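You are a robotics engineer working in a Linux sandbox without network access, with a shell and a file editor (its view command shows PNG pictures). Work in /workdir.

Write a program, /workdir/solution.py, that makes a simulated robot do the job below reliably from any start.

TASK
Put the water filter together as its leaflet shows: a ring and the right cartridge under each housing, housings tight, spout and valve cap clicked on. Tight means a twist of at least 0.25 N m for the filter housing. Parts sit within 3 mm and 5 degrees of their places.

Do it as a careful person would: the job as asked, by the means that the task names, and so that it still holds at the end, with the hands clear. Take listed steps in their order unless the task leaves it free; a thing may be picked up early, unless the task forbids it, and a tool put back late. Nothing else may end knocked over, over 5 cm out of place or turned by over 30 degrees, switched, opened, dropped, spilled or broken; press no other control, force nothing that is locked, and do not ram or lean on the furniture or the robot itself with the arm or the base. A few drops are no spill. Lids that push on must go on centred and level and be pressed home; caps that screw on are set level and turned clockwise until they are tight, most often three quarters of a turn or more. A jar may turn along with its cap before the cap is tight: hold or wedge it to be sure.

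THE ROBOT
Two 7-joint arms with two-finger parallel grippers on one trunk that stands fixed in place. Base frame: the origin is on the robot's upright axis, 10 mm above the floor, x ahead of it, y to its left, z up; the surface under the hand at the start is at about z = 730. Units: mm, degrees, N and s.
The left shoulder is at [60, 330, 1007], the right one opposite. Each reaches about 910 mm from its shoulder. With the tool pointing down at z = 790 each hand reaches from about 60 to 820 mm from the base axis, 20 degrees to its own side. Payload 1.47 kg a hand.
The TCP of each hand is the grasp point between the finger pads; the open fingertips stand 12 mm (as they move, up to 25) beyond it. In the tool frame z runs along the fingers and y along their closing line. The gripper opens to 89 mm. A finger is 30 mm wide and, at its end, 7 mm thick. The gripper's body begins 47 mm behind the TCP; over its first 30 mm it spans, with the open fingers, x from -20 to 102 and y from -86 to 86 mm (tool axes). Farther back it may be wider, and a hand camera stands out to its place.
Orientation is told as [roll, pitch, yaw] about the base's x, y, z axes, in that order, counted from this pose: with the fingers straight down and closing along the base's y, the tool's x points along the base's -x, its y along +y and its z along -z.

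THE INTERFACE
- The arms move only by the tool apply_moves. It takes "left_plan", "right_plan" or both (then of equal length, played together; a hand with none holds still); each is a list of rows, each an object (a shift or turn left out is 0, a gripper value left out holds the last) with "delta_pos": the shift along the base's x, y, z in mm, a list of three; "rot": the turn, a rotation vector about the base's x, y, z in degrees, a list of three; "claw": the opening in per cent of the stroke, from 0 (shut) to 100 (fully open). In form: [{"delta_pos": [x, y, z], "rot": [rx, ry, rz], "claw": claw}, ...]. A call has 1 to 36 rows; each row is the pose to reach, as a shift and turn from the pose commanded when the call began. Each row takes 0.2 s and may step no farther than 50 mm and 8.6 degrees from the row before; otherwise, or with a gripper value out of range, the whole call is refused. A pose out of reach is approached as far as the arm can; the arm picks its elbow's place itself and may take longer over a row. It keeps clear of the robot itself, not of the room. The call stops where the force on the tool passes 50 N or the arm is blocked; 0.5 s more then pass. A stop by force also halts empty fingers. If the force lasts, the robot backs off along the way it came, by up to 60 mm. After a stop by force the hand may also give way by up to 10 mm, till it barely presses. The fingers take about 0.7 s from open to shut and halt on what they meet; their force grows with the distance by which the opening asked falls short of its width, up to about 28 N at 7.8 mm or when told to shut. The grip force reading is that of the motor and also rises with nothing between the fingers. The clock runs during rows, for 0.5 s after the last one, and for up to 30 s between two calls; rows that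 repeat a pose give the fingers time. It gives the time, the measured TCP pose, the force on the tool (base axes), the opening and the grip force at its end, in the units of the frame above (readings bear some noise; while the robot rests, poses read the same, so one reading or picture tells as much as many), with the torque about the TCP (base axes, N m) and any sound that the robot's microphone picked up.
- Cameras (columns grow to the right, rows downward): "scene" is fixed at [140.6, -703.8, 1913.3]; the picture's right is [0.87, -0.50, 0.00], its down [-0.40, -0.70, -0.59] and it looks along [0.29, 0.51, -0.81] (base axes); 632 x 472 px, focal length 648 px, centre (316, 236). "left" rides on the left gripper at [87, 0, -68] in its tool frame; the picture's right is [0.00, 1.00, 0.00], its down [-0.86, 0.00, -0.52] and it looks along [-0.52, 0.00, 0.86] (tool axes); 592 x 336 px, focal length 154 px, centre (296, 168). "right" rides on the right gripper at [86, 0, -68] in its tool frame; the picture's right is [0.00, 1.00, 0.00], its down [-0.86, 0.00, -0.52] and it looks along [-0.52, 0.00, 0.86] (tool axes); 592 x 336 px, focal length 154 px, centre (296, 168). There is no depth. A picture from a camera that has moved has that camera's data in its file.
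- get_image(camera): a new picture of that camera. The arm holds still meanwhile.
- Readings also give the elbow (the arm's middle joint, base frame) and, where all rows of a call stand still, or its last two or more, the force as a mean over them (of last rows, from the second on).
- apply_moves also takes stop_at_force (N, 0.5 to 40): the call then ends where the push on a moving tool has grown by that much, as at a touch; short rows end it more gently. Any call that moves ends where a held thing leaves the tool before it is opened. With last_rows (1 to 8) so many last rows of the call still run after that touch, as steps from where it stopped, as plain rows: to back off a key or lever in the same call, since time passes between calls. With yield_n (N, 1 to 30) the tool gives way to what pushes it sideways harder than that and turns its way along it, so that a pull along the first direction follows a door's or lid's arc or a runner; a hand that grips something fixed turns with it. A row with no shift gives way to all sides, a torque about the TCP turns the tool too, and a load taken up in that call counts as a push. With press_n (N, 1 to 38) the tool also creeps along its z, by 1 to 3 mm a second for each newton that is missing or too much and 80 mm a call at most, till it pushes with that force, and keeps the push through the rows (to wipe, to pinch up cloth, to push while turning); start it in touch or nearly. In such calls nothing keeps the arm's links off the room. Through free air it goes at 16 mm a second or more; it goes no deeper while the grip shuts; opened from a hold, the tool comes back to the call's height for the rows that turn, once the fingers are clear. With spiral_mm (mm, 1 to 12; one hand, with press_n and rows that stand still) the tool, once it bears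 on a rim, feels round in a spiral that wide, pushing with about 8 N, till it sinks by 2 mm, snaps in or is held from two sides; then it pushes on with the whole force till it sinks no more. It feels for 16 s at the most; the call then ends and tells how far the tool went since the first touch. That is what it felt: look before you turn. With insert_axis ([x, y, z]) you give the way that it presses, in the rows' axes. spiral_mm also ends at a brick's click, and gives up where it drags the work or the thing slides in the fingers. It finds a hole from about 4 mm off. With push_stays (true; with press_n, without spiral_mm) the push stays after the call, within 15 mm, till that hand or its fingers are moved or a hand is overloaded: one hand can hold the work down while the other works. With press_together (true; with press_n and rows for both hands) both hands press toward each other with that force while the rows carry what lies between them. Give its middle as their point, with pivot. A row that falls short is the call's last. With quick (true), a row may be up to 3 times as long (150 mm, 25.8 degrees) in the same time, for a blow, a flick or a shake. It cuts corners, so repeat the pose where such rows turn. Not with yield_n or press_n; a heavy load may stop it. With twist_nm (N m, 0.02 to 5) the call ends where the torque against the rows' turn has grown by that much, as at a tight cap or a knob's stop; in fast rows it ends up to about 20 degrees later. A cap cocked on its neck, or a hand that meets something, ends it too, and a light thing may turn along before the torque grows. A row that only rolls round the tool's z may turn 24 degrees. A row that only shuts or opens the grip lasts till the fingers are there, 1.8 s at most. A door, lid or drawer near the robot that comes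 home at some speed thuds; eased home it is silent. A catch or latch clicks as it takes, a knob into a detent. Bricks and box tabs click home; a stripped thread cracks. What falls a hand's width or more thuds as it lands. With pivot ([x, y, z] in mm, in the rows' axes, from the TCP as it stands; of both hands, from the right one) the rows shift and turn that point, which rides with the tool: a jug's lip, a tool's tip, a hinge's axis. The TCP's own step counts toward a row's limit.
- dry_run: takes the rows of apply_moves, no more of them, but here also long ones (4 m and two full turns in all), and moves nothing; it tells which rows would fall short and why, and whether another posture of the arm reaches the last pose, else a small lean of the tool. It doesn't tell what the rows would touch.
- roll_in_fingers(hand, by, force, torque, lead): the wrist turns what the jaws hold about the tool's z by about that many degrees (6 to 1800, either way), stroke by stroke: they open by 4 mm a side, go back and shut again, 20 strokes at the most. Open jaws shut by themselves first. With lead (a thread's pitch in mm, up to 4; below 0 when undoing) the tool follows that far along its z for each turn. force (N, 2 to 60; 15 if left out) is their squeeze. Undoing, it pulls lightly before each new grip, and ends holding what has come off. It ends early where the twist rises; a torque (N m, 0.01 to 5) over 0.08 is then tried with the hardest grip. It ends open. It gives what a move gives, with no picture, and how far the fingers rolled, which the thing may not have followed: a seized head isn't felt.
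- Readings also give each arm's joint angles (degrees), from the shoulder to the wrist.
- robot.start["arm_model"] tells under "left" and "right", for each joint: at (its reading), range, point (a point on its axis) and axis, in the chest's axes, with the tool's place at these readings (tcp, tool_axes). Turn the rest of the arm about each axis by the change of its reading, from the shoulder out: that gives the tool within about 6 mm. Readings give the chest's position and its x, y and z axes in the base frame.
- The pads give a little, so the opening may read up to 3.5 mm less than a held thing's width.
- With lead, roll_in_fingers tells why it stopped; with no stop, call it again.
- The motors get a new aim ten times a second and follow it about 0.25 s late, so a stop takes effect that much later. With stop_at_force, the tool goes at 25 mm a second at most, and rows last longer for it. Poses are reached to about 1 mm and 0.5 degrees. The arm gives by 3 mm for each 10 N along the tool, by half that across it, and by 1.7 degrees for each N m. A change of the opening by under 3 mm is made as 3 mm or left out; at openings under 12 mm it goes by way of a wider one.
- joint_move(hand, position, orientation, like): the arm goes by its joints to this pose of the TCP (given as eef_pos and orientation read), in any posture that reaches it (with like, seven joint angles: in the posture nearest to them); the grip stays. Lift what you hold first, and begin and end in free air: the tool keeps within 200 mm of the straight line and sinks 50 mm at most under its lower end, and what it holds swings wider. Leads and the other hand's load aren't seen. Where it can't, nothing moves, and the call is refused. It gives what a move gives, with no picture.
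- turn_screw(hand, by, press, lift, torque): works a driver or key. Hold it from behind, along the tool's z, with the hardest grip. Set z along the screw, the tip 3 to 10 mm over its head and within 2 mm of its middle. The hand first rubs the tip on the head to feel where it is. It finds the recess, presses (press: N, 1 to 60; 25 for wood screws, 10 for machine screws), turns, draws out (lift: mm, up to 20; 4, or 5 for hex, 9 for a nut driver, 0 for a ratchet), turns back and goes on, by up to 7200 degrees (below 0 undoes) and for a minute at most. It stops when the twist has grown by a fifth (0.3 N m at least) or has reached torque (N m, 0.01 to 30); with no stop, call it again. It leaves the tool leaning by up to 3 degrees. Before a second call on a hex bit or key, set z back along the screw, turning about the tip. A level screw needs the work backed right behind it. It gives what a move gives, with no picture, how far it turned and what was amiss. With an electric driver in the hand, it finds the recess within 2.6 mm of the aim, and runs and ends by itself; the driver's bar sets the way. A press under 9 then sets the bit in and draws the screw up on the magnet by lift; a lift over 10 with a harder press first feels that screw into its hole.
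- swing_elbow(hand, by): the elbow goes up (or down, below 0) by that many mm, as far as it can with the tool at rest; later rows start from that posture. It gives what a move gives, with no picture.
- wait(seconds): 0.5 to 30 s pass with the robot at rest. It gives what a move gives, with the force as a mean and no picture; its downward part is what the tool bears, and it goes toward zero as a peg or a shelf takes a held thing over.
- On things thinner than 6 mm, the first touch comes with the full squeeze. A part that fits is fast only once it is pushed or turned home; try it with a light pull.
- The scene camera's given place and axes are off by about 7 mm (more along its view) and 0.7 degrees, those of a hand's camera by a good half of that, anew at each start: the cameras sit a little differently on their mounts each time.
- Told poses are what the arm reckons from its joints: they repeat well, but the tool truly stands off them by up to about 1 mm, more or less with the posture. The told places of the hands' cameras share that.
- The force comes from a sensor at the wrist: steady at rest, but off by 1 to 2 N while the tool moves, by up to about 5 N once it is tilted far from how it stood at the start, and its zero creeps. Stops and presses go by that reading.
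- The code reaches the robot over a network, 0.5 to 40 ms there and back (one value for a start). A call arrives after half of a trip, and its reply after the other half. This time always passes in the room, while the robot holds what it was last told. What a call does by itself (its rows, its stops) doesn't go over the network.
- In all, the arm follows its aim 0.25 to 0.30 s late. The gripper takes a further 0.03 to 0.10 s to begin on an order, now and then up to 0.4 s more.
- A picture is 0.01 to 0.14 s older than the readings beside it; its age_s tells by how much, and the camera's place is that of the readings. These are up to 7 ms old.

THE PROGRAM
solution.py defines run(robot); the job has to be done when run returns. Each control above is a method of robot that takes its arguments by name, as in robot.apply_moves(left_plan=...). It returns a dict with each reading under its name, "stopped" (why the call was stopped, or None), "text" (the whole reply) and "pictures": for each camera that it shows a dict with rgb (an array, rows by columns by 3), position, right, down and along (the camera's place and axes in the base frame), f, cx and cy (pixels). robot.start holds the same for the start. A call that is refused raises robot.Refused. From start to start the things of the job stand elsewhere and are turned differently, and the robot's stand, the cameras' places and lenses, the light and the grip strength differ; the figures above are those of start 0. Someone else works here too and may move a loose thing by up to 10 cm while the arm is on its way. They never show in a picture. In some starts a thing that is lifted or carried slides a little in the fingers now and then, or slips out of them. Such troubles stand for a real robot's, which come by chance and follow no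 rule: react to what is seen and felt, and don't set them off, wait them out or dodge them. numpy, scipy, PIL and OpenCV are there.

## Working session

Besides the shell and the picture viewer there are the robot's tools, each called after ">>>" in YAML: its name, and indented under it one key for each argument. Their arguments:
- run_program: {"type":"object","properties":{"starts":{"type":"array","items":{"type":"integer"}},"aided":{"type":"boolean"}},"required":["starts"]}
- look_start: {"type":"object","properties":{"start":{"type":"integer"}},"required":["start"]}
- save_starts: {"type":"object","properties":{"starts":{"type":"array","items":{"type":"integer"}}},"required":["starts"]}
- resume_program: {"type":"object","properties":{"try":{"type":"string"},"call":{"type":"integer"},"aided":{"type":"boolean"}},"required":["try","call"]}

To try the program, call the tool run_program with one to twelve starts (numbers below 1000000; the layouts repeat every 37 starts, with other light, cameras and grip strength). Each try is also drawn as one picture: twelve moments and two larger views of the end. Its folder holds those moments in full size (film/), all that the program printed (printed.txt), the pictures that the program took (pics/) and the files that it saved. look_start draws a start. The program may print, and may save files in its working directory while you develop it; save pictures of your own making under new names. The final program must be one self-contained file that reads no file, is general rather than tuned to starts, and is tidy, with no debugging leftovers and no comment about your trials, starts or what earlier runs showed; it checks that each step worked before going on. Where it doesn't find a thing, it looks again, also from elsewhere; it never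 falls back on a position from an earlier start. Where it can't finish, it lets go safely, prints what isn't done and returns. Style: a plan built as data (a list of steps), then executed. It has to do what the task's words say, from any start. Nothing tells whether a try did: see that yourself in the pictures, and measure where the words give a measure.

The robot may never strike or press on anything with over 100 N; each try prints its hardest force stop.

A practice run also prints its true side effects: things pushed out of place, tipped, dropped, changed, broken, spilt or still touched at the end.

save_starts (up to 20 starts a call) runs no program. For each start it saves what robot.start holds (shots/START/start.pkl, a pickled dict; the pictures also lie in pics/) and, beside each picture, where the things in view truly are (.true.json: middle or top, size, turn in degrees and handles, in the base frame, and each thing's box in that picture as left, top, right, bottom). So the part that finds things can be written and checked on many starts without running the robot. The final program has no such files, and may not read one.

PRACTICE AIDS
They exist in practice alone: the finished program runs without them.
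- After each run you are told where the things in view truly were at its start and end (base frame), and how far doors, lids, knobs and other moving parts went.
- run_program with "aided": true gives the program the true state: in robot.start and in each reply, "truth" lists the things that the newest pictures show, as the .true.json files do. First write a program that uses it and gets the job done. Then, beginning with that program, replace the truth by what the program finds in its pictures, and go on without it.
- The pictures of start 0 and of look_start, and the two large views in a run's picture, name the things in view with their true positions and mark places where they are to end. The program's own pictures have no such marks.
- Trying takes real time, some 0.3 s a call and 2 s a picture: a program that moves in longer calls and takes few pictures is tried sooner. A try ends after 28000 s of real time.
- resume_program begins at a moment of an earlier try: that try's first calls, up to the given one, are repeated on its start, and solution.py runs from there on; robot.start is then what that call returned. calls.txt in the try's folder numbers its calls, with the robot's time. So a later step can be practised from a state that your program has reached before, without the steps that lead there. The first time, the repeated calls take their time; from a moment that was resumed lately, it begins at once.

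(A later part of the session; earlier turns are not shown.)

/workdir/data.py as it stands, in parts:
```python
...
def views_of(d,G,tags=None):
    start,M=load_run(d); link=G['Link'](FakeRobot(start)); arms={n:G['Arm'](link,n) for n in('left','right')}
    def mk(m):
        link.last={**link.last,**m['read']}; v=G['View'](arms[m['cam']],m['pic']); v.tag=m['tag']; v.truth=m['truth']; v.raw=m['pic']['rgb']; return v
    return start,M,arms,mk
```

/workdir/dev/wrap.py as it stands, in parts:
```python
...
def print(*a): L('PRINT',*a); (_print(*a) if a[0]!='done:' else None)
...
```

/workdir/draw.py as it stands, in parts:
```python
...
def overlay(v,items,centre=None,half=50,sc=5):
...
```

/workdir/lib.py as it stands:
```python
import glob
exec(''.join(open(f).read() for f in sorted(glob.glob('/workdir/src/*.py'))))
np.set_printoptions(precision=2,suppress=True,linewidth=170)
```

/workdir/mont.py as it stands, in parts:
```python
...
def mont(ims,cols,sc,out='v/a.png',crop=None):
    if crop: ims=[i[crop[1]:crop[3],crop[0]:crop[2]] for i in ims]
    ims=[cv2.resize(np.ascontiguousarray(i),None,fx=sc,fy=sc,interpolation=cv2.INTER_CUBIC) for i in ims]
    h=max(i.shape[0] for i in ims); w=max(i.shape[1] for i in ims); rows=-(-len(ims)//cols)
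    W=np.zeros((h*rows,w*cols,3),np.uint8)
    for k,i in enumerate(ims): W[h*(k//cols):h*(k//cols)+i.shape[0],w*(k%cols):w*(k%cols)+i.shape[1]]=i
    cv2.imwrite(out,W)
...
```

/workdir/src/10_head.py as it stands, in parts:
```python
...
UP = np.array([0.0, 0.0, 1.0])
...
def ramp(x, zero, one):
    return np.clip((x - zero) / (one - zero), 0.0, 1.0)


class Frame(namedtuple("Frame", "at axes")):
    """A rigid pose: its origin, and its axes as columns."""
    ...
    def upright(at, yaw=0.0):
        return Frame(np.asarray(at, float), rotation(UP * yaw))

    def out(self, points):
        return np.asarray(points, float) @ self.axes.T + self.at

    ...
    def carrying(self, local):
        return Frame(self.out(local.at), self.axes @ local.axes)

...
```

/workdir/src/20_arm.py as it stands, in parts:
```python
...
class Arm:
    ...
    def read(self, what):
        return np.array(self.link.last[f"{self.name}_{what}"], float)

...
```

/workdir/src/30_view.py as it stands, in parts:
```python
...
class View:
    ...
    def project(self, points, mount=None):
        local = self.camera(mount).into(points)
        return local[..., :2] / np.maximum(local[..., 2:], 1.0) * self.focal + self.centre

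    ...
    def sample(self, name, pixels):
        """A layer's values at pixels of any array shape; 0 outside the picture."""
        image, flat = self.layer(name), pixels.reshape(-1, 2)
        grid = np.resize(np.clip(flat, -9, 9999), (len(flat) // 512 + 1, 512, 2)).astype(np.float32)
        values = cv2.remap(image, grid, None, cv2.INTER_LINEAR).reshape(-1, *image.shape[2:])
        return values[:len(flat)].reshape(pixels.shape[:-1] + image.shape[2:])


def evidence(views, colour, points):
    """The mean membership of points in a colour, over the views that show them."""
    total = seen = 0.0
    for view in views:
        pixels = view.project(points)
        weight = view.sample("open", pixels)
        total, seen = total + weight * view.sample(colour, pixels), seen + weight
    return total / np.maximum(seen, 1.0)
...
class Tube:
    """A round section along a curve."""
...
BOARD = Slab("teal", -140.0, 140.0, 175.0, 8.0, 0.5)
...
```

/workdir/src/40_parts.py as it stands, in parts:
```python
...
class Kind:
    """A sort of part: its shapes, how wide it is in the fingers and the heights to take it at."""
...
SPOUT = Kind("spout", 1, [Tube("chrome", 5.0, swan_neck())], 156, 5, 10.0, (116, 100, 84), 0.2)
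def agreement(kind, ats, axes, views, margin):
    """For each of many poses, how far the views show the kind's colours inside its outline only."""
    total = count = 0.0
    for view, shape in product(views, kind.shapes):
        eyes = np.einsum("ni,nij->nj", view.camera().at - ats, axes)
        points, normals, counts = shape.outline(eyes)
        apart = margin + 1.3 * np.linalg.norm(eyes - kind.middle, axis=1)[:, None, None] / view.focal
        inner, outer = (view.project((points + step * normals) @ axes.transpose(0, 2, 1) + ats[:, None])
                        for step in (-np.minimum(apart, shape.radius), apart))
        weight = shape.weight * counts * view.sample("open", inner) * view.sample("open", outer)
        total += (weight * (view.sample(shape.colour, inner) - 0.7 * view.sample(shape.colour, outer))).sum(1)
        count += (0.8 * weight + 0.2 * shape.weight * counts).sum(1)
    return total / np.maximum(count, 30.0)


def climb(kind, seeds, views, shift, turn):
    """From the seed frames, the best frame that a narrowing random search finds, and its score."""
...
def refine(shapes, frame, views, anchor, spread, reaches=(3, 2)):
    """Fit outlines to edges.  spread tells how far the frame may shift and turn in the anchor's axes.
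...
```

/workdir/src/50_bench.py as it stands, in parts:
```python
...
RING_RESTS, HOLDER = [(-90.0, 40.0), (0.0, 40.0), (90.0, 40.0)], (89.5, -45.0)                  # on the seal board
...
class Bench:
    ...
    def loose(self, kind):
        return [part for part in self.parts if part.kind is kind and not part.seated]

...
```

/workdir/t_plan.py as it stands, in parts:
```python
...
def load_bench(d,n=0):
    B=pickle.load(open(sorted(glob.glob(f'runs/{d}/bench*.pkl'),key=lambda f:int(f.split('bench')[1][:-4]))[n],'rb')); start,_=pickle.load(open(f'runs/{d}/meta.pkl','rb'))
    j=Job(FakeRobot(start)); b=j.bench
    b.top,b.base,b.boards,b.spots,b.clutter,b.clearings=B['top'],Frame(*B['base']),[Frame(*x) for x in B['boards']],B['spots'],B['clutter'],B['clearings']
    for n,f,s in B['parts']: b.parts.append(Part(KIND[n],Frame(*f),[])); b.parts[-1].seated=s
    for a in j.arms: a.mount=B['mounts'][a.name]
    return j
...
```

```bash
cd /workdir && grep -h 'sight_load\|> pick' runs/010_start*/log.txt | sed 's/array//g' | cut -c1-150
```

```text
## > pick sealing ring [ 547.5 -415.4  749.2] ease 12.5 right lean 0/-0 roll 53/-20 goal [ 405.2 -230.7  781. ]
## > sight_load ERR [ 0.3  1.2 -0.3] tilt 0.2/1
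## < sight_load (([ 0.9, 24.1, 25.6]), ([ -0.7,  -1.6, -57.3]), '0.87', 'ERR [ 1.   0.4 -0.4] tilt 1.8/1')
## > pick sealing ring [ 368.8 -380.8  749.3] ease 12.3 left lean 28/28 roll -43/-99 goal [ 459.3 -165.3  781. ]
## > sight_load ERR [ 1.5 -0.6 -1.4] tilt 0.3/1
## < sight_load (([-13.1,  25.7,  24.8]), ([ 28.3,  -0.5, -49.8]), '0.81', 'ERR [ 1.3 -0.5 -1.6] tilt 1.6/1')
## > pick sealing ring [ 458.6 -398.8  748.9] ease 12.2 right lean 0/-0 roll -52/0 goal [513.2 -99.2 781. ]
## > pick sealing ring [ 452.4 -395.8  749.2] ease 12.1 right lean 0/-0 roll -67/0 goal [513.2 -99.2 781. ]
## > sight_load ERR [ 0.5  0.7 -2.2] tilt 0.1/0
## < sight_load (([ 0.6, 23.6, 25.8]), ([ -0.5,  -0.1, -57.3]), '0.87', 'ERR [ 0.9  0.7 -1.1] tilt 0.7/0')
## > pick cotton cartridge [553.3  99.6 785. ] ease 16.0 right lean 0/-0 roll 4/-1 goal [ 405.2 -230.9  763. ]
## > sight_load ERR [ 0.   0.1 -1.1] tilt 0.1/0
## < sight_load (([-1.9,  0. , 87.2]), ([  0.4,  -0.2, -57.3]), '0.48', 'ERR [-1.2 -0.2 -1.6] tilt 0.5/0')
## > pick carbon cartridge [642.   82.4 785. ] ease 15.9 left lean 0/0 roll 8/6 goal [ 459.1 -165.5  763. ]
## > sight_load ERR [ 1.3  0.8 -1.7] tilt 0.2/1
## < sight_load (([-1.8, -0. , 87.5]), ([ -0.9,  -0.3, -57.3]), '0.66', 'ERR [-0.1  2.2 -2. ] tilt 0.7/1')
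## > pick ceramic cartridge [460.3  93.  785. ] ease 16.0 left lean 0/0 roll 1/-2 goal [513.  -98.7 763. ]
## > sight_load ERR [-0.2  0.5 -1.2] tilt 0.1/0
## < sight_load (([-0.1, -0. , 87.9]), ([ -0.6,   0. , -57.3]), '0.75', 'ERR [-0.5  0.8 -1.4] tilt 0.6/0')
## > pick housing [480.7 199.6 787. ] ease 16.0 right lean 0/-0 roll -7/-1 goal [ 404.9 -229.8  773. ]
## > sight_load ERR [ 0.5 -0.3 -2. ] tilt 0.4/0
## < sight_load (([ 0.2, -0. , 82.9]), ([ -0.2,   0.4, -57.3]), '0.63', 'ERR [ 1.  -0.1 -0.5] tilt 0.5/0')
## > pick housing [657.8 165.7 787. ] ease 16.0 left lean 0/0 roll 0/6 goal [ 459.5 -165.7  773. ]
## > sight_load ERR [ 0.3  0.3 -1.9] tilt 0.4/0
## < sight_load (([-0.7, -0. , 84.8]), ([ -0.8,   0.1, -57.3]), '0.65', 'ERR [-0.3  0.9 -2.5] tilt 1.2/0')
## > pick housing [569.2 181.9 787. ] ease 16.0 left lean 0/0 roll 1/-2 goal [511.7 -98.1 773. ]
## > sight_load ERR [ 0.2  0.5 -1. ] tilt 0.2/0
## < sight_load (([-0.4, -0. , 85.1]), ([ -0. ,  -0.3, -57.3]), '0.66', 'ERR [ 0.   0.7 -1.8] tilt 0.2/0')
## > pick valve cap [ 309.9 -445.8  748.5] ease 13.8 right lean -15/-15 roll -30/38 goal [585.5 -51.1 767.5]
## > pick valve cap [ 305.2 -445.8  748.5] ease 13.7 right lean -15/-15 roll -30/38 goal [585.1 -51.8 767.5]
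## > sight_load ERR [-0.3  0.1 -1.7] tilt 0.0/0
## < sight_load (([ 6.6,  0. , 29.5]), ([-13.5,   0.1, -55.7]), '0.69', 'ERR [-0.5 -0.5 -2.1] tilt 1.3/0')
## > pick spout [ 525.6 -496.1  817. ] ease 14.3 right lean 0/0 roll -139/32 goal [545.  -18.7 765. ]
## > pick spout [ 523.5 -496.5  817. ] ease 14.3 right lean 0/0 roll -139/32 goal [545.4 -18.4 765. ]
## > sight_load ERR [-2.5 -1.5 -1.1] tilt 0.2/2
## < sight_load (([  0.3,   0. , 116.6]), ([ -0.2,  -0.3, -57.3]), '0.16', 'ERR [-2.5 -1.5 -1.1] tilt 0.2/2')
## > pick sealing ring [ 600.8 -172.9  748.7] ease 12.5 left lean 28/28 roll 69/-113 goal [684.3 254.1 780.4]
## > sight_load ERR [-0.2 -3.4 -0.4] tilt 0.1/1
## < sight_load (([-16.7, -26.5,  24.6]), ([ 27.2,   0.9, -50.4]), '0.80', 'ERR [ 0.5 -0.3 -0.3] tilt 1.0/1')
## > pick sealing ring [ 688.7 -153.8  748.5] ease 12.6 right lean 28/28 roll -94/70 goal [622.7 195.2 780.4]
## > sight_load ERR [-1.2  0.4 -0.6] tilt 0.5/0
## < sight_load (([-14.1,  26.3,  26. ]), ([ 26.8,  -0.7, -50.6]), '0.82', 'ERR [-0.7  0.5 -0.5] tilt 1.1/0')
## > pick sealing ring [ 776.4 -134.6  748.6] ease 12.3 right lean 28/28 roll -71/-96 goal [561.3 135.8 780.4]
## > sight_load ERR [-0.4 -0.4 -0.3] tilt 0.4/2
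## < sight_load (([-12.7,  26.3,  25.8]), ([ 26.6,  -0.5, -50.7]), '0.82', 'ERR [ 0.  -0.8 -0.3] tilt 1.1/2')
## > pick cotton cartridge [554.  384.6 784.4] ease 15.9 left lean 0/0 roll 24/7 goal [683.7 253.2 762.4]
## > sight_load ERR [-0.3  0.1 -0.1] tilt 0.6/1
## < sight_load (([-2.1,  0. , 86.6]), ([  0.9,  -0.3, -57.3]), '0.38', 'ERR [-1.5  0.1 -0.4] tilt 0.4/1')
## > pick cotton cartridge [681.2 256.9 807.7] ease 15.9 left lean 0/-1 roll 7/7 goal [683.7 254.3 762.4]
## > pick cotton cartridge [686.7 253.2 808.4] ease 16.0 left lean 0/0 roll 7/7 goal [683.7 254.3 762.4]
## > sight_load ERR [ 4.4  0.6 -1.1] tilt 0.2/1
## < sight_load (([-5.4,  0. , 86.4]), ([  2.5,  -0.3, -57.2]), '0.34', 'ERR [ 0.8  0.5 -1. ] tilt 2.6/1')
## > pick carbon cartridge [668.1 383.9 784.4] ease 16.0 left lean 0/0 roll -5/-2 goal [620.9 196.8 762.4]
## > sight_load ERR [ 0.5  0.7 -0.5] tilt 0.2/0
## < sight_load (([-1.6, -0. , 88.6]), ([ -1.3,  -0.3, -57.3]), '0.79', 'ERR [-2.3  1.5 -2.3] tilt 1.4/0')
## > pick ceramic cartridge [483.5 336.6 784.4] ease 16.0 left lean 0/0 roll -1/6 goal [560.8 138.  762.4]
## > sight_load ERR [ 0.2 -0.3 -1.3] tilt 0.4/0
## < sight_load (([-0.7, -0. , 87. ]), ([ -0.3,   0.1, -57.3]), '0.67', 'ERR [-0.1 -0.3 -1.1] tilt 0.7/0')
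## > pick housing [577.2 456.6 786.4] ease 16.0 left lean 0/0 roll 1/7 goal [682.5 256.4 772.4]
## > sight_load ERR [ 1.  -0.  -0.4] tilt 0.2/0
## < sight_load (([ 0.4, -0. , 84.4]), ([  1.4,  -0.1, -57.3]), '0.80', 'ERR [ 2.4  0.  -0.4] tilt 1.8/0')
## > pick housing [665.6 474.5 786.4] ease 16.0 left lean 0/0 roll 2/-2 goal [620.1 197.6 772.4]
## > sight_load ERR [ 0.4  0.3 -0.8] tilt 0.5/1
## < sight_load (([-0.4, -0. , 83.8]), ([  1.7,  -0.4, -57.3]), '0.77', 'ERR [ 1.5 -0.  -0.7] tilt 1.7/1')
## > pick housing [450.4 437.8 763.8] ease 7.2 left lean -30/61 roll 6/145 goal [480.  550.  730.4]
## > sight_load ERR [-1.2  0.3  0.6] tilt 0.9/1
## < sight_load (([-71.1,   0. ,  48.4]), ([ 50.3,  -0.8, -27.5]), '0.69', 'ERR [-1.  -0.3 -1.1] tilt 1.0/1')
## > pick housing [481.2 553.2 778.4] ease 16.0 left lean 0/0 roll 2/6 goal [560.1 138.8 772.4]
## > sight_load ERR [ 1.8 -0.6 -1.1] tilt 0.2/0
## < sight_load (([-0.4, -0. , 83. ]), ([  1.7,   0.1, -57.3]), '0.65', 'ERR [ 2.5 -0.8  0. ] tilt 2.0/0')
## > pick valve cap [ 576.4 -273.3  747.9] ease 14.9 right lean 0/0 roll -81/-61 goal [481.6  99.  766.9]
## > sight_load ERR [ 1.4 -0.4 -0. ] tilt 0.3/0
## < sight_load (([-0.9,  0. , 27.8]), ([  0.1,  -0.5, -57.3]), '0.72', 'ERR [ 0.8 -0.2 -0.3] tilt 0.4/0')
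## > pick spout [ 794.1 -218.   816.4] ease 10.9 right lean 42/42 roll -100/-116 goal [517.9  61.8 764.4]
## > pick spout [ 795.  -217.   816.4] ease 10.8 right lean 42/42 roll -100/-116 goal [518.1  61.8 764.4]
## > pick spout [ 795.  -217.   816.4] ease 11.1 right lean 42/42 roll -100/-116 goal [518.1  61.8 764.4]
## > pick spout [ 795.  -217.   816.4] ease 11.1 right lean 42/42 roll -100/-116 goal [518.1  61.8 764.4]
## > pick spout [ 795.  -217.   816.4] ease 11.0 right lean 42/42 roll -100/-116 goal [518.1  61.8 764.4]
## > pick spout [ 795.  -217.   816.4] ease 11.1 right lean 42/42 roll -100/-116 goal [518.1  61.8 764.4]
## > pick spout [ 795.1 -217.3  816.4] ease 10.8 right lean 42/42 roll -100/-116 goal [518.2  61.7 764.4]
## > pick spout [ 795.1 -217.3  816.4] ease 11.0 right lean 42/42 roll -100/-116 goal [518.2  61.7 764.4]
```

```bash
cd /workdir && cat > t_sp.py <<'E'
from t_plan import *; from draw import *; from mont import mont
ims=[]
for d in ('010_start21','010_start4'):
    j=load_bench(d); start,M,arms,mk=views_of(d,globals())
    for a in j.arms: arms[a.name].mount=a.mount
    sp=j.bench.loose(SPOUT)[0]
    L=open(f'runs/{d}/log.txt').read().split('> pick spout')[1:]
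    import re
    idx=[int(x) for l in L[:2] for x in re.findall(r'pic \w+ #(\d+)',l)][:5]
    print(d,idx,[M[i]['tag'] for i in idx])
    for i in idx[:2]+idx[4:5] if '21' in d else idx[:3]:
        v=mk(M[i]); ims.append(v.raw[...,::-1])
mont(ims,3,1.6,crop=(140,0,450,336))
E
python t_sp.py
```

```text
010_start21 [55, 56, 57, 58, 59] ['pick', 'find_again', 'find_again', 'overview', 'overview']
010_start4 [52, 53, 54, 55, 56] ['pick', 'find_again', 'find_again', 'overview', 'overview']
```

View /workdir/v/a.png

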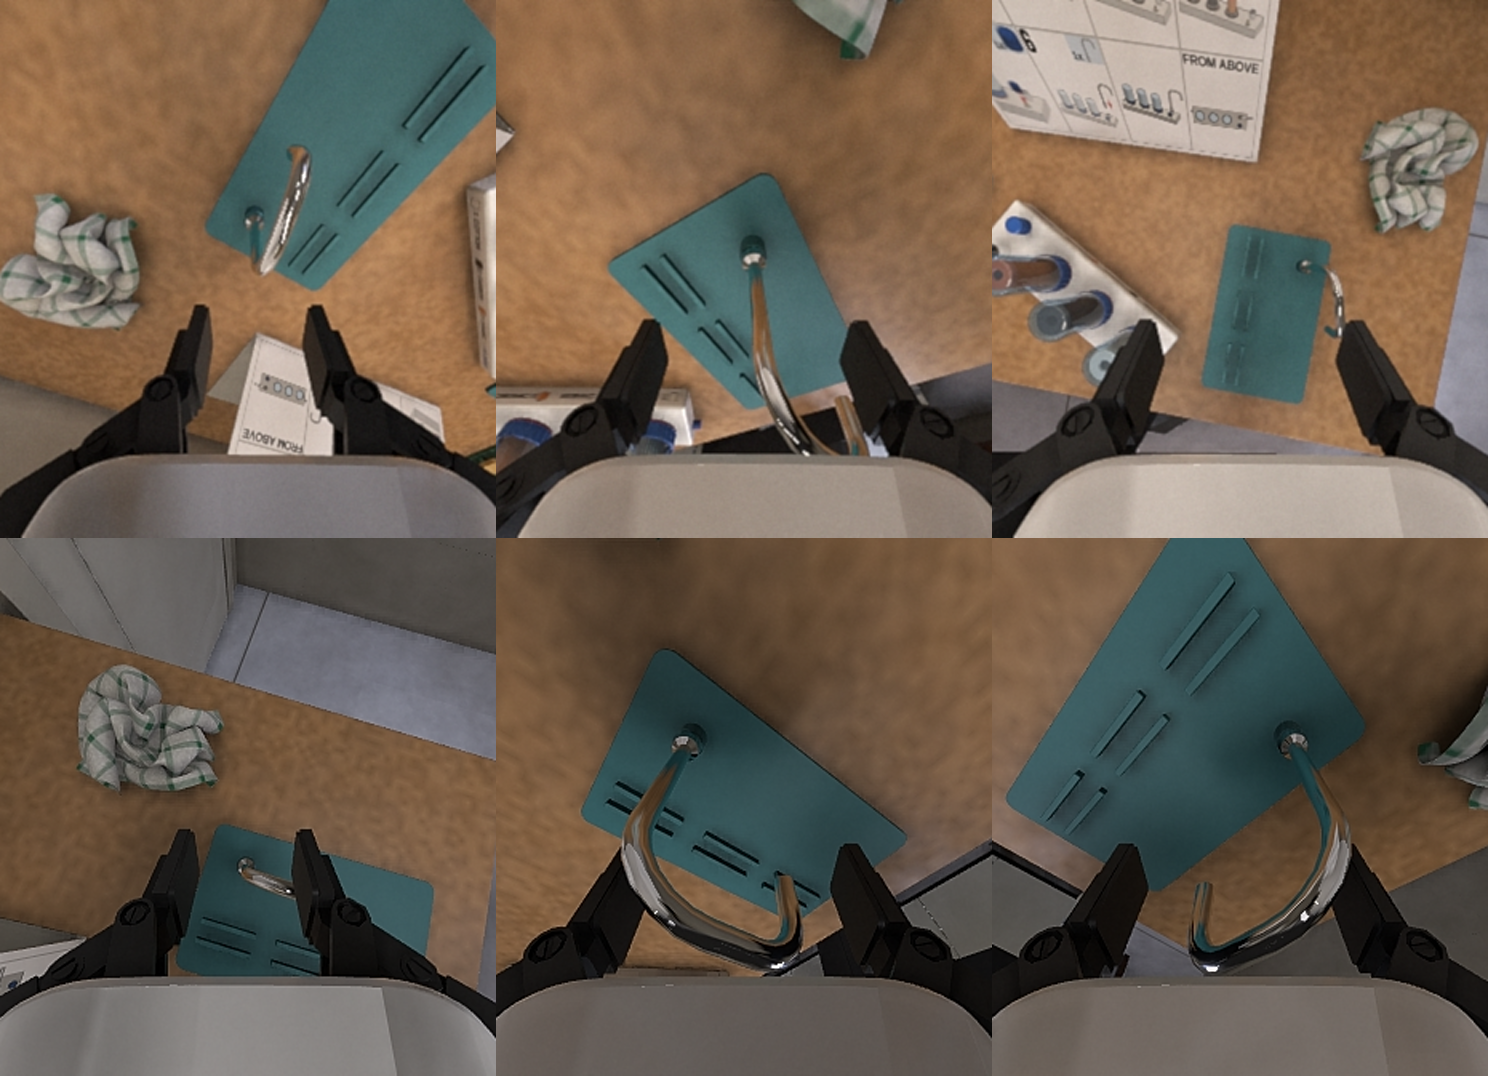

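```bash
cd /workdir && cat t_stock.py; python - <<'E'
import re
s=open('src/40_parts.py').read()
old=s[s.index("        inner, outer = (view.project("):s.index("        count += (0.8")]
new='''        inner, outer = (view.project((points + step * normals) @ axes.transpose(0, 2, 1) + ats[:, None])
                        for step in (-np.minimum(apart, shape.radius), apart))
        weight = shape.weight * counts * view.sample("open", inner) * view.sample("open", outer)
        total += (weight * view.stands_out(shape.colour, inner, outer)).sum(1)
'''
open('src/40_parts.py','w').write(s.replace(old,new))
s=open('src/30_view.py').read()
s=s.replace('''        return values[:len(flat)].reshape(pixels.shape[:-1] + image.shape[2:])
''','''        return values[:len(flat)].reshape(pixels.shape[:-1] + image.shape[2:])

    def stands_out(self, colour, inner, outer):
        """How far inner pixels have a colour that outer ones lack; chrome, a mirror, shows by contrast alone."""
        if colour != "chrome":
            return self.sample(colour, inner) - 0.7 * self.sample(colour, outer)
        tones = np.log([self.sample("rgb", pixels) + 12 for pixels in (inner, outer, 2 * outer - inner)])
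        at_edge, beyond = ramp(np.linalg.norm(np.diff(tones, axis=0), axis=-1), 0.06, 0.4)
        return at_edge - 0.8 * beyond
''')
open('src/30_view.py','w').write(s)
E
cat > t_sp.py <<'E'
from t_plan import *; from draw import *; from mont import mont
import re
ims=[]
for d in ('010_start21','010_start4'):
    j=load_bench(d); b=j.bench; start,M,arms,mk=views_of(d,globals())
    for a in j.arms: arms[a.name].mount=a.mount
    sp=b.loose(SPOUT)[0]
    for i,m in enumerate(M):
        T=[t for t in m['truth'] if 'spout' in t['name']]
        if not T or (i>5 and i<52) or i>72: continue
        v=mk(m)
        bd,sh=refine([BOARD],b.boards[0],[v],b.boards[0],[9,9,.01,.001,.001,5],(8,5,3,2))
        if sh<.3: bd=b.boards[0]
        seeds=[bd.carrying(Frame.upright((*HOLDER,8),y)) for y in range(0,360,3)]
        if 'held' in m: seeds=[v.tool.carrying(Frame(*m['held'][1]))]
        f,s=climb(SPOUT,seeds,[v],np.array([1,1,0]),np.array([1,1,2]))
        print(d,i,m['tag'],'share %.2f score %.2f yaw %.1f/%s tilt %.1f/%s'%(sh,s,f.yaw,T[0]['yaw'],f.tilt,T[0]['tilt']),f.out([36,0,78])-T[0]['centre'])
        if m['tag'] in('pick','find_again','insert'): ims.append(overlay(v,[(SPOUT.shapes,f)],f.out([30,0,110]),90,2))
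mont(ims[:12],4,1)
E
python t_sp.py
```

```text
from lib import *; from data import *; from mont import *
import time,sys
cal=pickle.load(open('cal9.pkl','rb'))
N={RING:'sealing ring',COTTON:'cotton cartridge',CARBON:'carbon cartridge',CERAMIC:'ceramic cartridge',HOUSING:'filter housing',CAP:'valve cap',SPOUT:'swan-neck spout'}
def err(k,f,T):
    c=f.out(k.middle+[36*(k is SPOUT),0,0]); t=min((t for t in T if t['name']==N[k]),key=lambda t:np.linalg.norm(c-t['centre']))
    return '%s %.0f/%.0f'%(k.name[:3],np.linalg.norm(c-t['centre']),f.tilt-t['tilt'])+(' y%.1f'%wrap(f.yaw-t['yaw']) if k is SPOUT else '')
ims=[]
for r in [0,4,8,9,27,29,35,30]:
    start,M,arms,mk=views_of(f'009_start{r}',globals())
    F,mo=cal[r]; z=F[0][0][2]
    for n in arms: arms[n].mount=mo[n]
    V=[mk(m) for m in M if m['cam']!='scene' and m['tag'] in('survey','calib')]; S=[v for v in V if v.tag=='survey']
    b=Bench(); b.top=z; b.base=reverse(BASE,Frame(*F[0])); b.boards=[Frame(*f) for f in F[1:]]; t=time.time()
    b.orient_slabs(V); b.take_stock(S)
    print(r,'%.1fs'%(time.time()-t),round(b.base.yaw-Frame(*F[0]).yaw),*[err(p.kind,p.frame,start['truth'])+' %.2f|'%score_of(p.kind,p.frame,S) for p in b.parts])
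    im=np.zeros((len(XS),len(YS),3),np.uint8); im[evidence(S,'wood',grid(XS,YS,z))>.35]=(40,80,120)
    for p in b.clearings: cv2.circle(im,(int((p[1]-YS[0])/5),int((p[0]-XS[0])/5)),1,(255,0,0),-1)
    for p in b.clutter: cv2.circle(im,(int((p[1]-YS[0])/5),int((p[0]-XS[0])/5)),1,(0,int(min(255,40+p[2]-z)),0),-1)
    for p in b.obstacles([]): im[int((p[0]-XS[0])/5),int((p[1]-YS[0])/5)]=255
    ims.append(im[::-1,::-1])
mont(ims,2,2)
010_start21 0 overview share 0.87 score 0.62 yaw 57.6/169.0 tilt 2.7/1 [52.9  24.39  0.27]
010_start21 1 overview share 0.80 score 0.00 yaw -11.0/169.0 tilt 0.0/1 [ 71.25 -14.58  -0.98]
010_start21 2 overview share 0.67 score 0.00 yaw -11.0/169.0 tilt 0.0/1 [ 70.64 -14.71  -0.98]
010_start21 3 overview share 0.98 score 0.77 yaw 89.1/169.0 tilt 5.1/1 [35.85 28.81  0.83]
010_start21 4 overview share 0.86 score 0.50 yaw 168.7/169.0 tilt 3.2/1 [ 3.93  0.6  -2.8 ]
010_start21 5 overview share 0.89 score 0.56 yaw -177.4/169.0 tilt 3.9/1 [ 0.01 -8.5  -1.8 ]
010_start21 52 overview share 0.50 score 0.00 yaw -11.0/-175.0 tilt 0.0/2 [71.93 -4.89  0.02]
010_start21 53 pick share 0.42 score 0.00 yaw -13.1/-175.0 tilt 0.0/2 [ 82.25 -13.96   0.02]
010_start21 54 insert share 0.92 score 0.06 yaw 151.5/-175.0 tilt 8.7/2 [ 65.21 463.6   52.44]
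010_start21 55 pick share 0.90 score 0.73 yaw -177.7/-175.0 tilt 5.9/2 [ 2.32  3.37 -3.51]
010_start21 56 find_again share 0.65 score 0.76 yaw -175.8/-175.0 tilt 2.7/2 [-2.49  2.03  0.07]
010_start21 57 find_again share 0.67 score 0.46 yaw 29.4/-175.0 tilt 4.8/2 [66.22 18.75  1.03]
010_start21 58 overview share 0.98 score 0.73 yaw -163.6/-175.0 tilt 5.7/2 [  0.58 -10.64  -1.15]
010_start21 59 overview share 0.95 score 0.62 yaw -176.0/-175.0 tilt 5.8/2 [ 2.21  0.9  -3.34]
010_start21 60 overview share 0.87 score 0.66 yaw -176.4/-175.0 tilt 1.9/2 [-0.02 -1.27 -1.04]
010_start21 61 overview share 0.91 score 0.65 yaw 62.9/-175.0 tilt 2.3/2 [49.11 33.69 -1.04]
010_start21 62 overview share 0.57 score 0.00 yaw -10.4/-175.0 tilt 0.0/2 [72.77 -2.96  0.02]
010_start21 63 overview share 0.53 score 0.00 yaw -9.8/-175.0 tilt 0.0/2 [74.31 -0.7   0.02]
010_start21 64 pick share 0.85 score 0.60 yaw -177.6/-175.0 tilt 1.5/2 [ 0.55  2.59 -0.59]
010_start21 65 insert share 0.71 score 0.00 yaw -10.8/48.0 tilt 0.0/2 [ -13.7  -512.71  -62.98]
010_start4 0 overview share 0.90 score 0.59 yaw 126.7/-168.0 tilt 5.1/1 [12.94 38.08 -1.43]
010_start4 1 overview share 0.89 score 0.57 yaw 80.4/-168.0 tilt 3.5/1 [37.82 48.45  0.89]
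010_start4 2 overview share 0.88 score 0.00 yaw 12.4/-168.0 tilt 0.0/1 [72.39 15.15 -0.62]
010_start4 3 overview share 0.91 score 0.60 yaw -165.7/-168.0 tilt 2.7/1 [ 5.03  0.5  -1.05]
010_start4 4 overview share 0.86 score 0.67 yaw -167.7/-168.0 tilt 0.8/1 [ 1.72  4.06 -0.77]
010_start4 5 overview share 0.92 score 0.00 yaw 12.5/-168.0 tilt 0.0/1 [71.53 16.78 -0.62]
010_start4 52 pick share 0.67 score 0.82 yaw -165.7/-168.0 tilt 1.8/1 [ 4.28  1.12 -1.03]
010_start4 53 find_again share 0.78 score 0.69 yaw 117.8/-168.0 tilt 4.1/1 [17.05 42.73  1.77]
010_start4 54 find_again share 0.75 score 0.45 yaw -168.4/-168.0 tilt 1.3/1 [-1.67  0.6  -0.25]
010_start4 55 overview share 0.98 score 0.57 yaw 161.9/-168.0 tilt 2.5/1 [ 0.58 20.07 -0.98]
010_start4 56 overview share 0.93 score 0.68 yaw -167.7/-168.0 tilt 0.8/1 [-1.89  0.98 -0.45]
010_start4 57 overview share 1.00 score 0.00 yaw 12.8/-168.0 tilt 0.0/1 [71.5  16.4  -0.62]
010_start4 58 overview share 0.95 score 0.31 yaw -167.7/-168.0 tilt 6.5/1 [ 1.92 -0.87 -2.69]
010_start4 59 overview share 0.98 score 0.54 yaw 89.1/-168.0 tilt 3.7/1 [32.5  46.67  0.69]
010_start4 60 overview share 0.99 score 0.00 yaw 12.3/-168.0 tilt 0.0/1 [72.51 13.96 -0.62]
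010_start4 61 pick share 0.70 score 0.78 yaw -166.4/-168.0 tilt 2.4/1 [ 4.05  1.99 -1.19]
010_start4 62 find_again share 0.77 score 0.69 yaw 108.7/-168.0 tilt 3.8/1 [22.63 44.34  1.75]
010_start4 63 find_again share 0.71 score 0.47 yaw -167.4/-168.0 tilt 2.2/1 [-1.77 -0.23  0.17]
010_start4 64 pick share 0.92 score 0.71 yaw -168.6/-168.0 tilt 0.8/1 [ 5.16  0.58 -0.68]
010_start4 65 find_again share 0.74 score 0.67 yaw 121.1/-168.0 tilt 1.8/1 [15.28 42.82  0.45]
010_start4 66 find_again share 0.74 score 0.46 yaw -167.4/-168.0 tilt 1.8/1 [-1.88  2.22  0.46]
010_start4 67 pick share 0.70 score 0.76 yaw -161.6/-168.0 tilt 2.4/1 [ 5.35 -1.59 -1.16]
010_start4 68 find_again share 0.78 score 0.66 yaw 117.1/-168.0 tilt 3.6/1 [18.03 41.84  1.58]
010_start4 69 find_again share 0.73 score 0.48 yaw -167.3/-168.0 tilt 2.1/1 [-1.62  0.06  0.28]
010_start4 70 pick share 0.63 score 0.83 yaw -165.1/-168.0 tilt 1.4/1 [ 3.93  1.01 -0.86]
010_start4 71 find_again share 0.74 score 0.66 yaw 122.3/-168.0 tilt 1.6/1 [15.36 38.68  0.37]
010_start4 72 find_again share 0.74 score 0.47 yaw -167.4/-168.0 tilt 2.5/1 [-1.81 -0.51  0.24]
```

View /workdir/v/a.png

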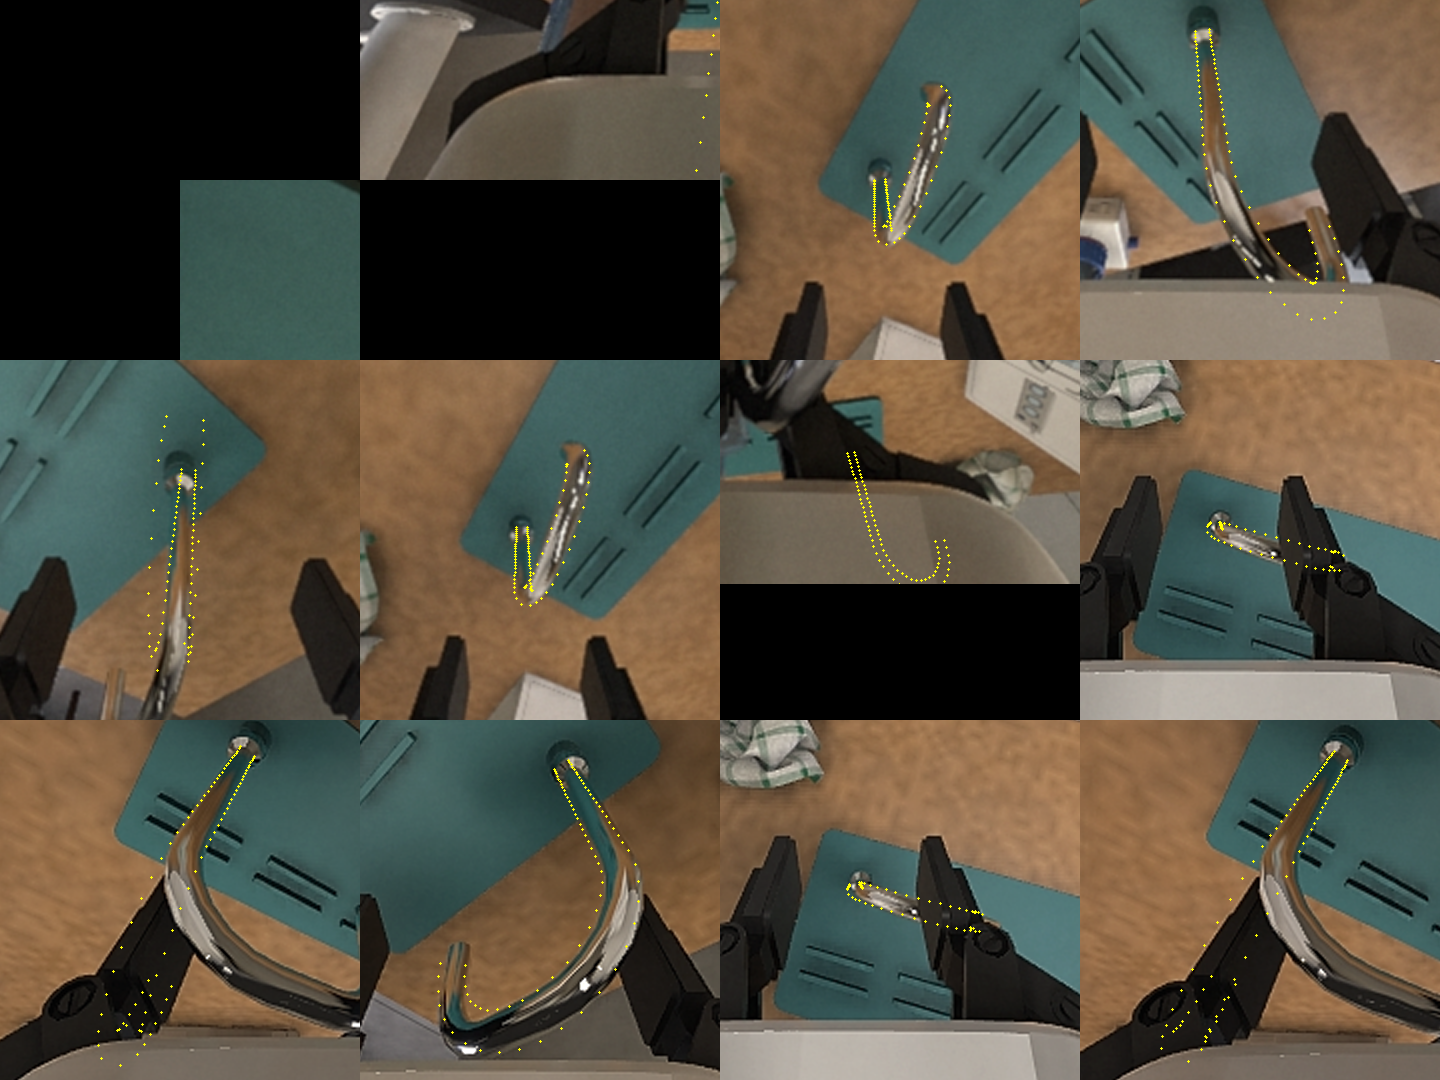

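```bash
cd /workdir && cat > t_sp2.py <<'E'
from t_plan import *; from draw import *; from mont import mont
from scipy.optimize import minimize
def neck(R,H,e):
    bend=np.radians(np.arange(0,181,6.0))
    arch=np.column_stack([R-R*np.cos(bend),0*bend,H+R*np.sin(bend)])
    return np.concatenate([np.linspace(30,H-4,16)[:,None]*UP,arch,[[2*R,0,H-e*k/3] for k in (1,2,3)]])
ims=[]
for d,idx,yaw in (('010_start21',[55,56,57,59,60],-175),('010_start4',[52,53,54,55,56,64],-168)):
    j=load_bench(d,1); b=j.bench; start,M,arms,mk=views_of(d,globals())
    for a in j.arms: arms[a.name].mount=a.mount
    V=[mk(M[i]) for i in idx]
    print([t for t in V[0].truth if 'spout' in t['name']])
    bd,sh=refine([BOARD],b.boards[0],V,b.boards[0],[9,9,.01,.001,.001,5],(8,5,3,2))
    f0=Frame.upright(bd.out((*HOLDER,8)),yaw); res=[]
    for R in (34,36,38):
      for H in (109,113,117):
        K=Kind('s',1,[Tube('chrome',5,neck(R,H,8))],156,5,10,(1,),.2)
        f,s=climb(K,[f0],V,np.array([1,1,0]),np.array([.7,.7,1.5])); res.append((s,R,H,K,f)); print(R,H,'%.2f %.1f %.1f'%(s,f.yaw,f.tilt),f.at-f0.at)
    s,R,H,K,f=max(res,key=lambda r:r[0])
    ims+=[overlay(v,[(K.shapes,f)],f.out([30,0,110]),90,3) for v in V[:3]]
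mont(ims,3,1)
E
python t_sp2.py
```

```text
[{'name': 'swan-neck spout', 'centre': [486.0, -500.0, 817.0], 'size': [90.0, 18.0, 156.0], 'yaw': -175.0, 'tilt': 2, 'foot_top_z': [737.0, 897.0]}]
34 109 0.46 -171.6 2.1 [-5.49 -1.8   0.05]
34 113 0.52 -172.9 0.8 [-3.91 -1.16  0.01]
34 117 0.50 -176.1 1.4 [-2.92  0.43  0.02]
36 109 0.51 -177.8 1.8 [-5.03 -0.31  0.04]
36 113 0.58 -176.8 1.1 [-2.17 -0.17  0.01]
36 117 0.62 -176.9 2.1 [-1.78  0.97  0.05]
38 109 0.62 -176.3 0.8 [-3.88 -0.47  0.01]
38 113 0.65 -176.1 0.8 [-2.98  0.11  0.01]
38 117 0.63 -176.0 1.7 [-0.75  0.05  0.03]
[{'name': 'swan-neck spout', 'centre': [759.0, -225.0, 817.0], 'size': [90.0, 18.0, 156.0], 'yaw': -168.0, 'tilt': 1, 'foot_top_z': [738.0, 896.0]}]
34 109 0.46 -171.1 2.7 [1.78 5.34 0.09]
34 113 0.49 -170.8 2.5 [-1.88  4.6   0.07]
34 117 0.54 -168.3 3.3 [0.32 6.39 0.13]
36 109 0.47 -169.8 2.9 [-2.32  5.69  0.1 ]
36 113 0.54 -167.1 2.4 [-1.31  5.02  0.07]
36 117 0.54 -166.5 4.2 [4.81 3.85 0.21]
38 109 0.51 -167.9 2.3 [-1.79  4.01  0.06]
38 113 0.57 -166.6 3.0 [1.76 5.31 0.11]
38 117 0.54 -167.7 2.8 [-0.35  4.66  0.1 ]
```

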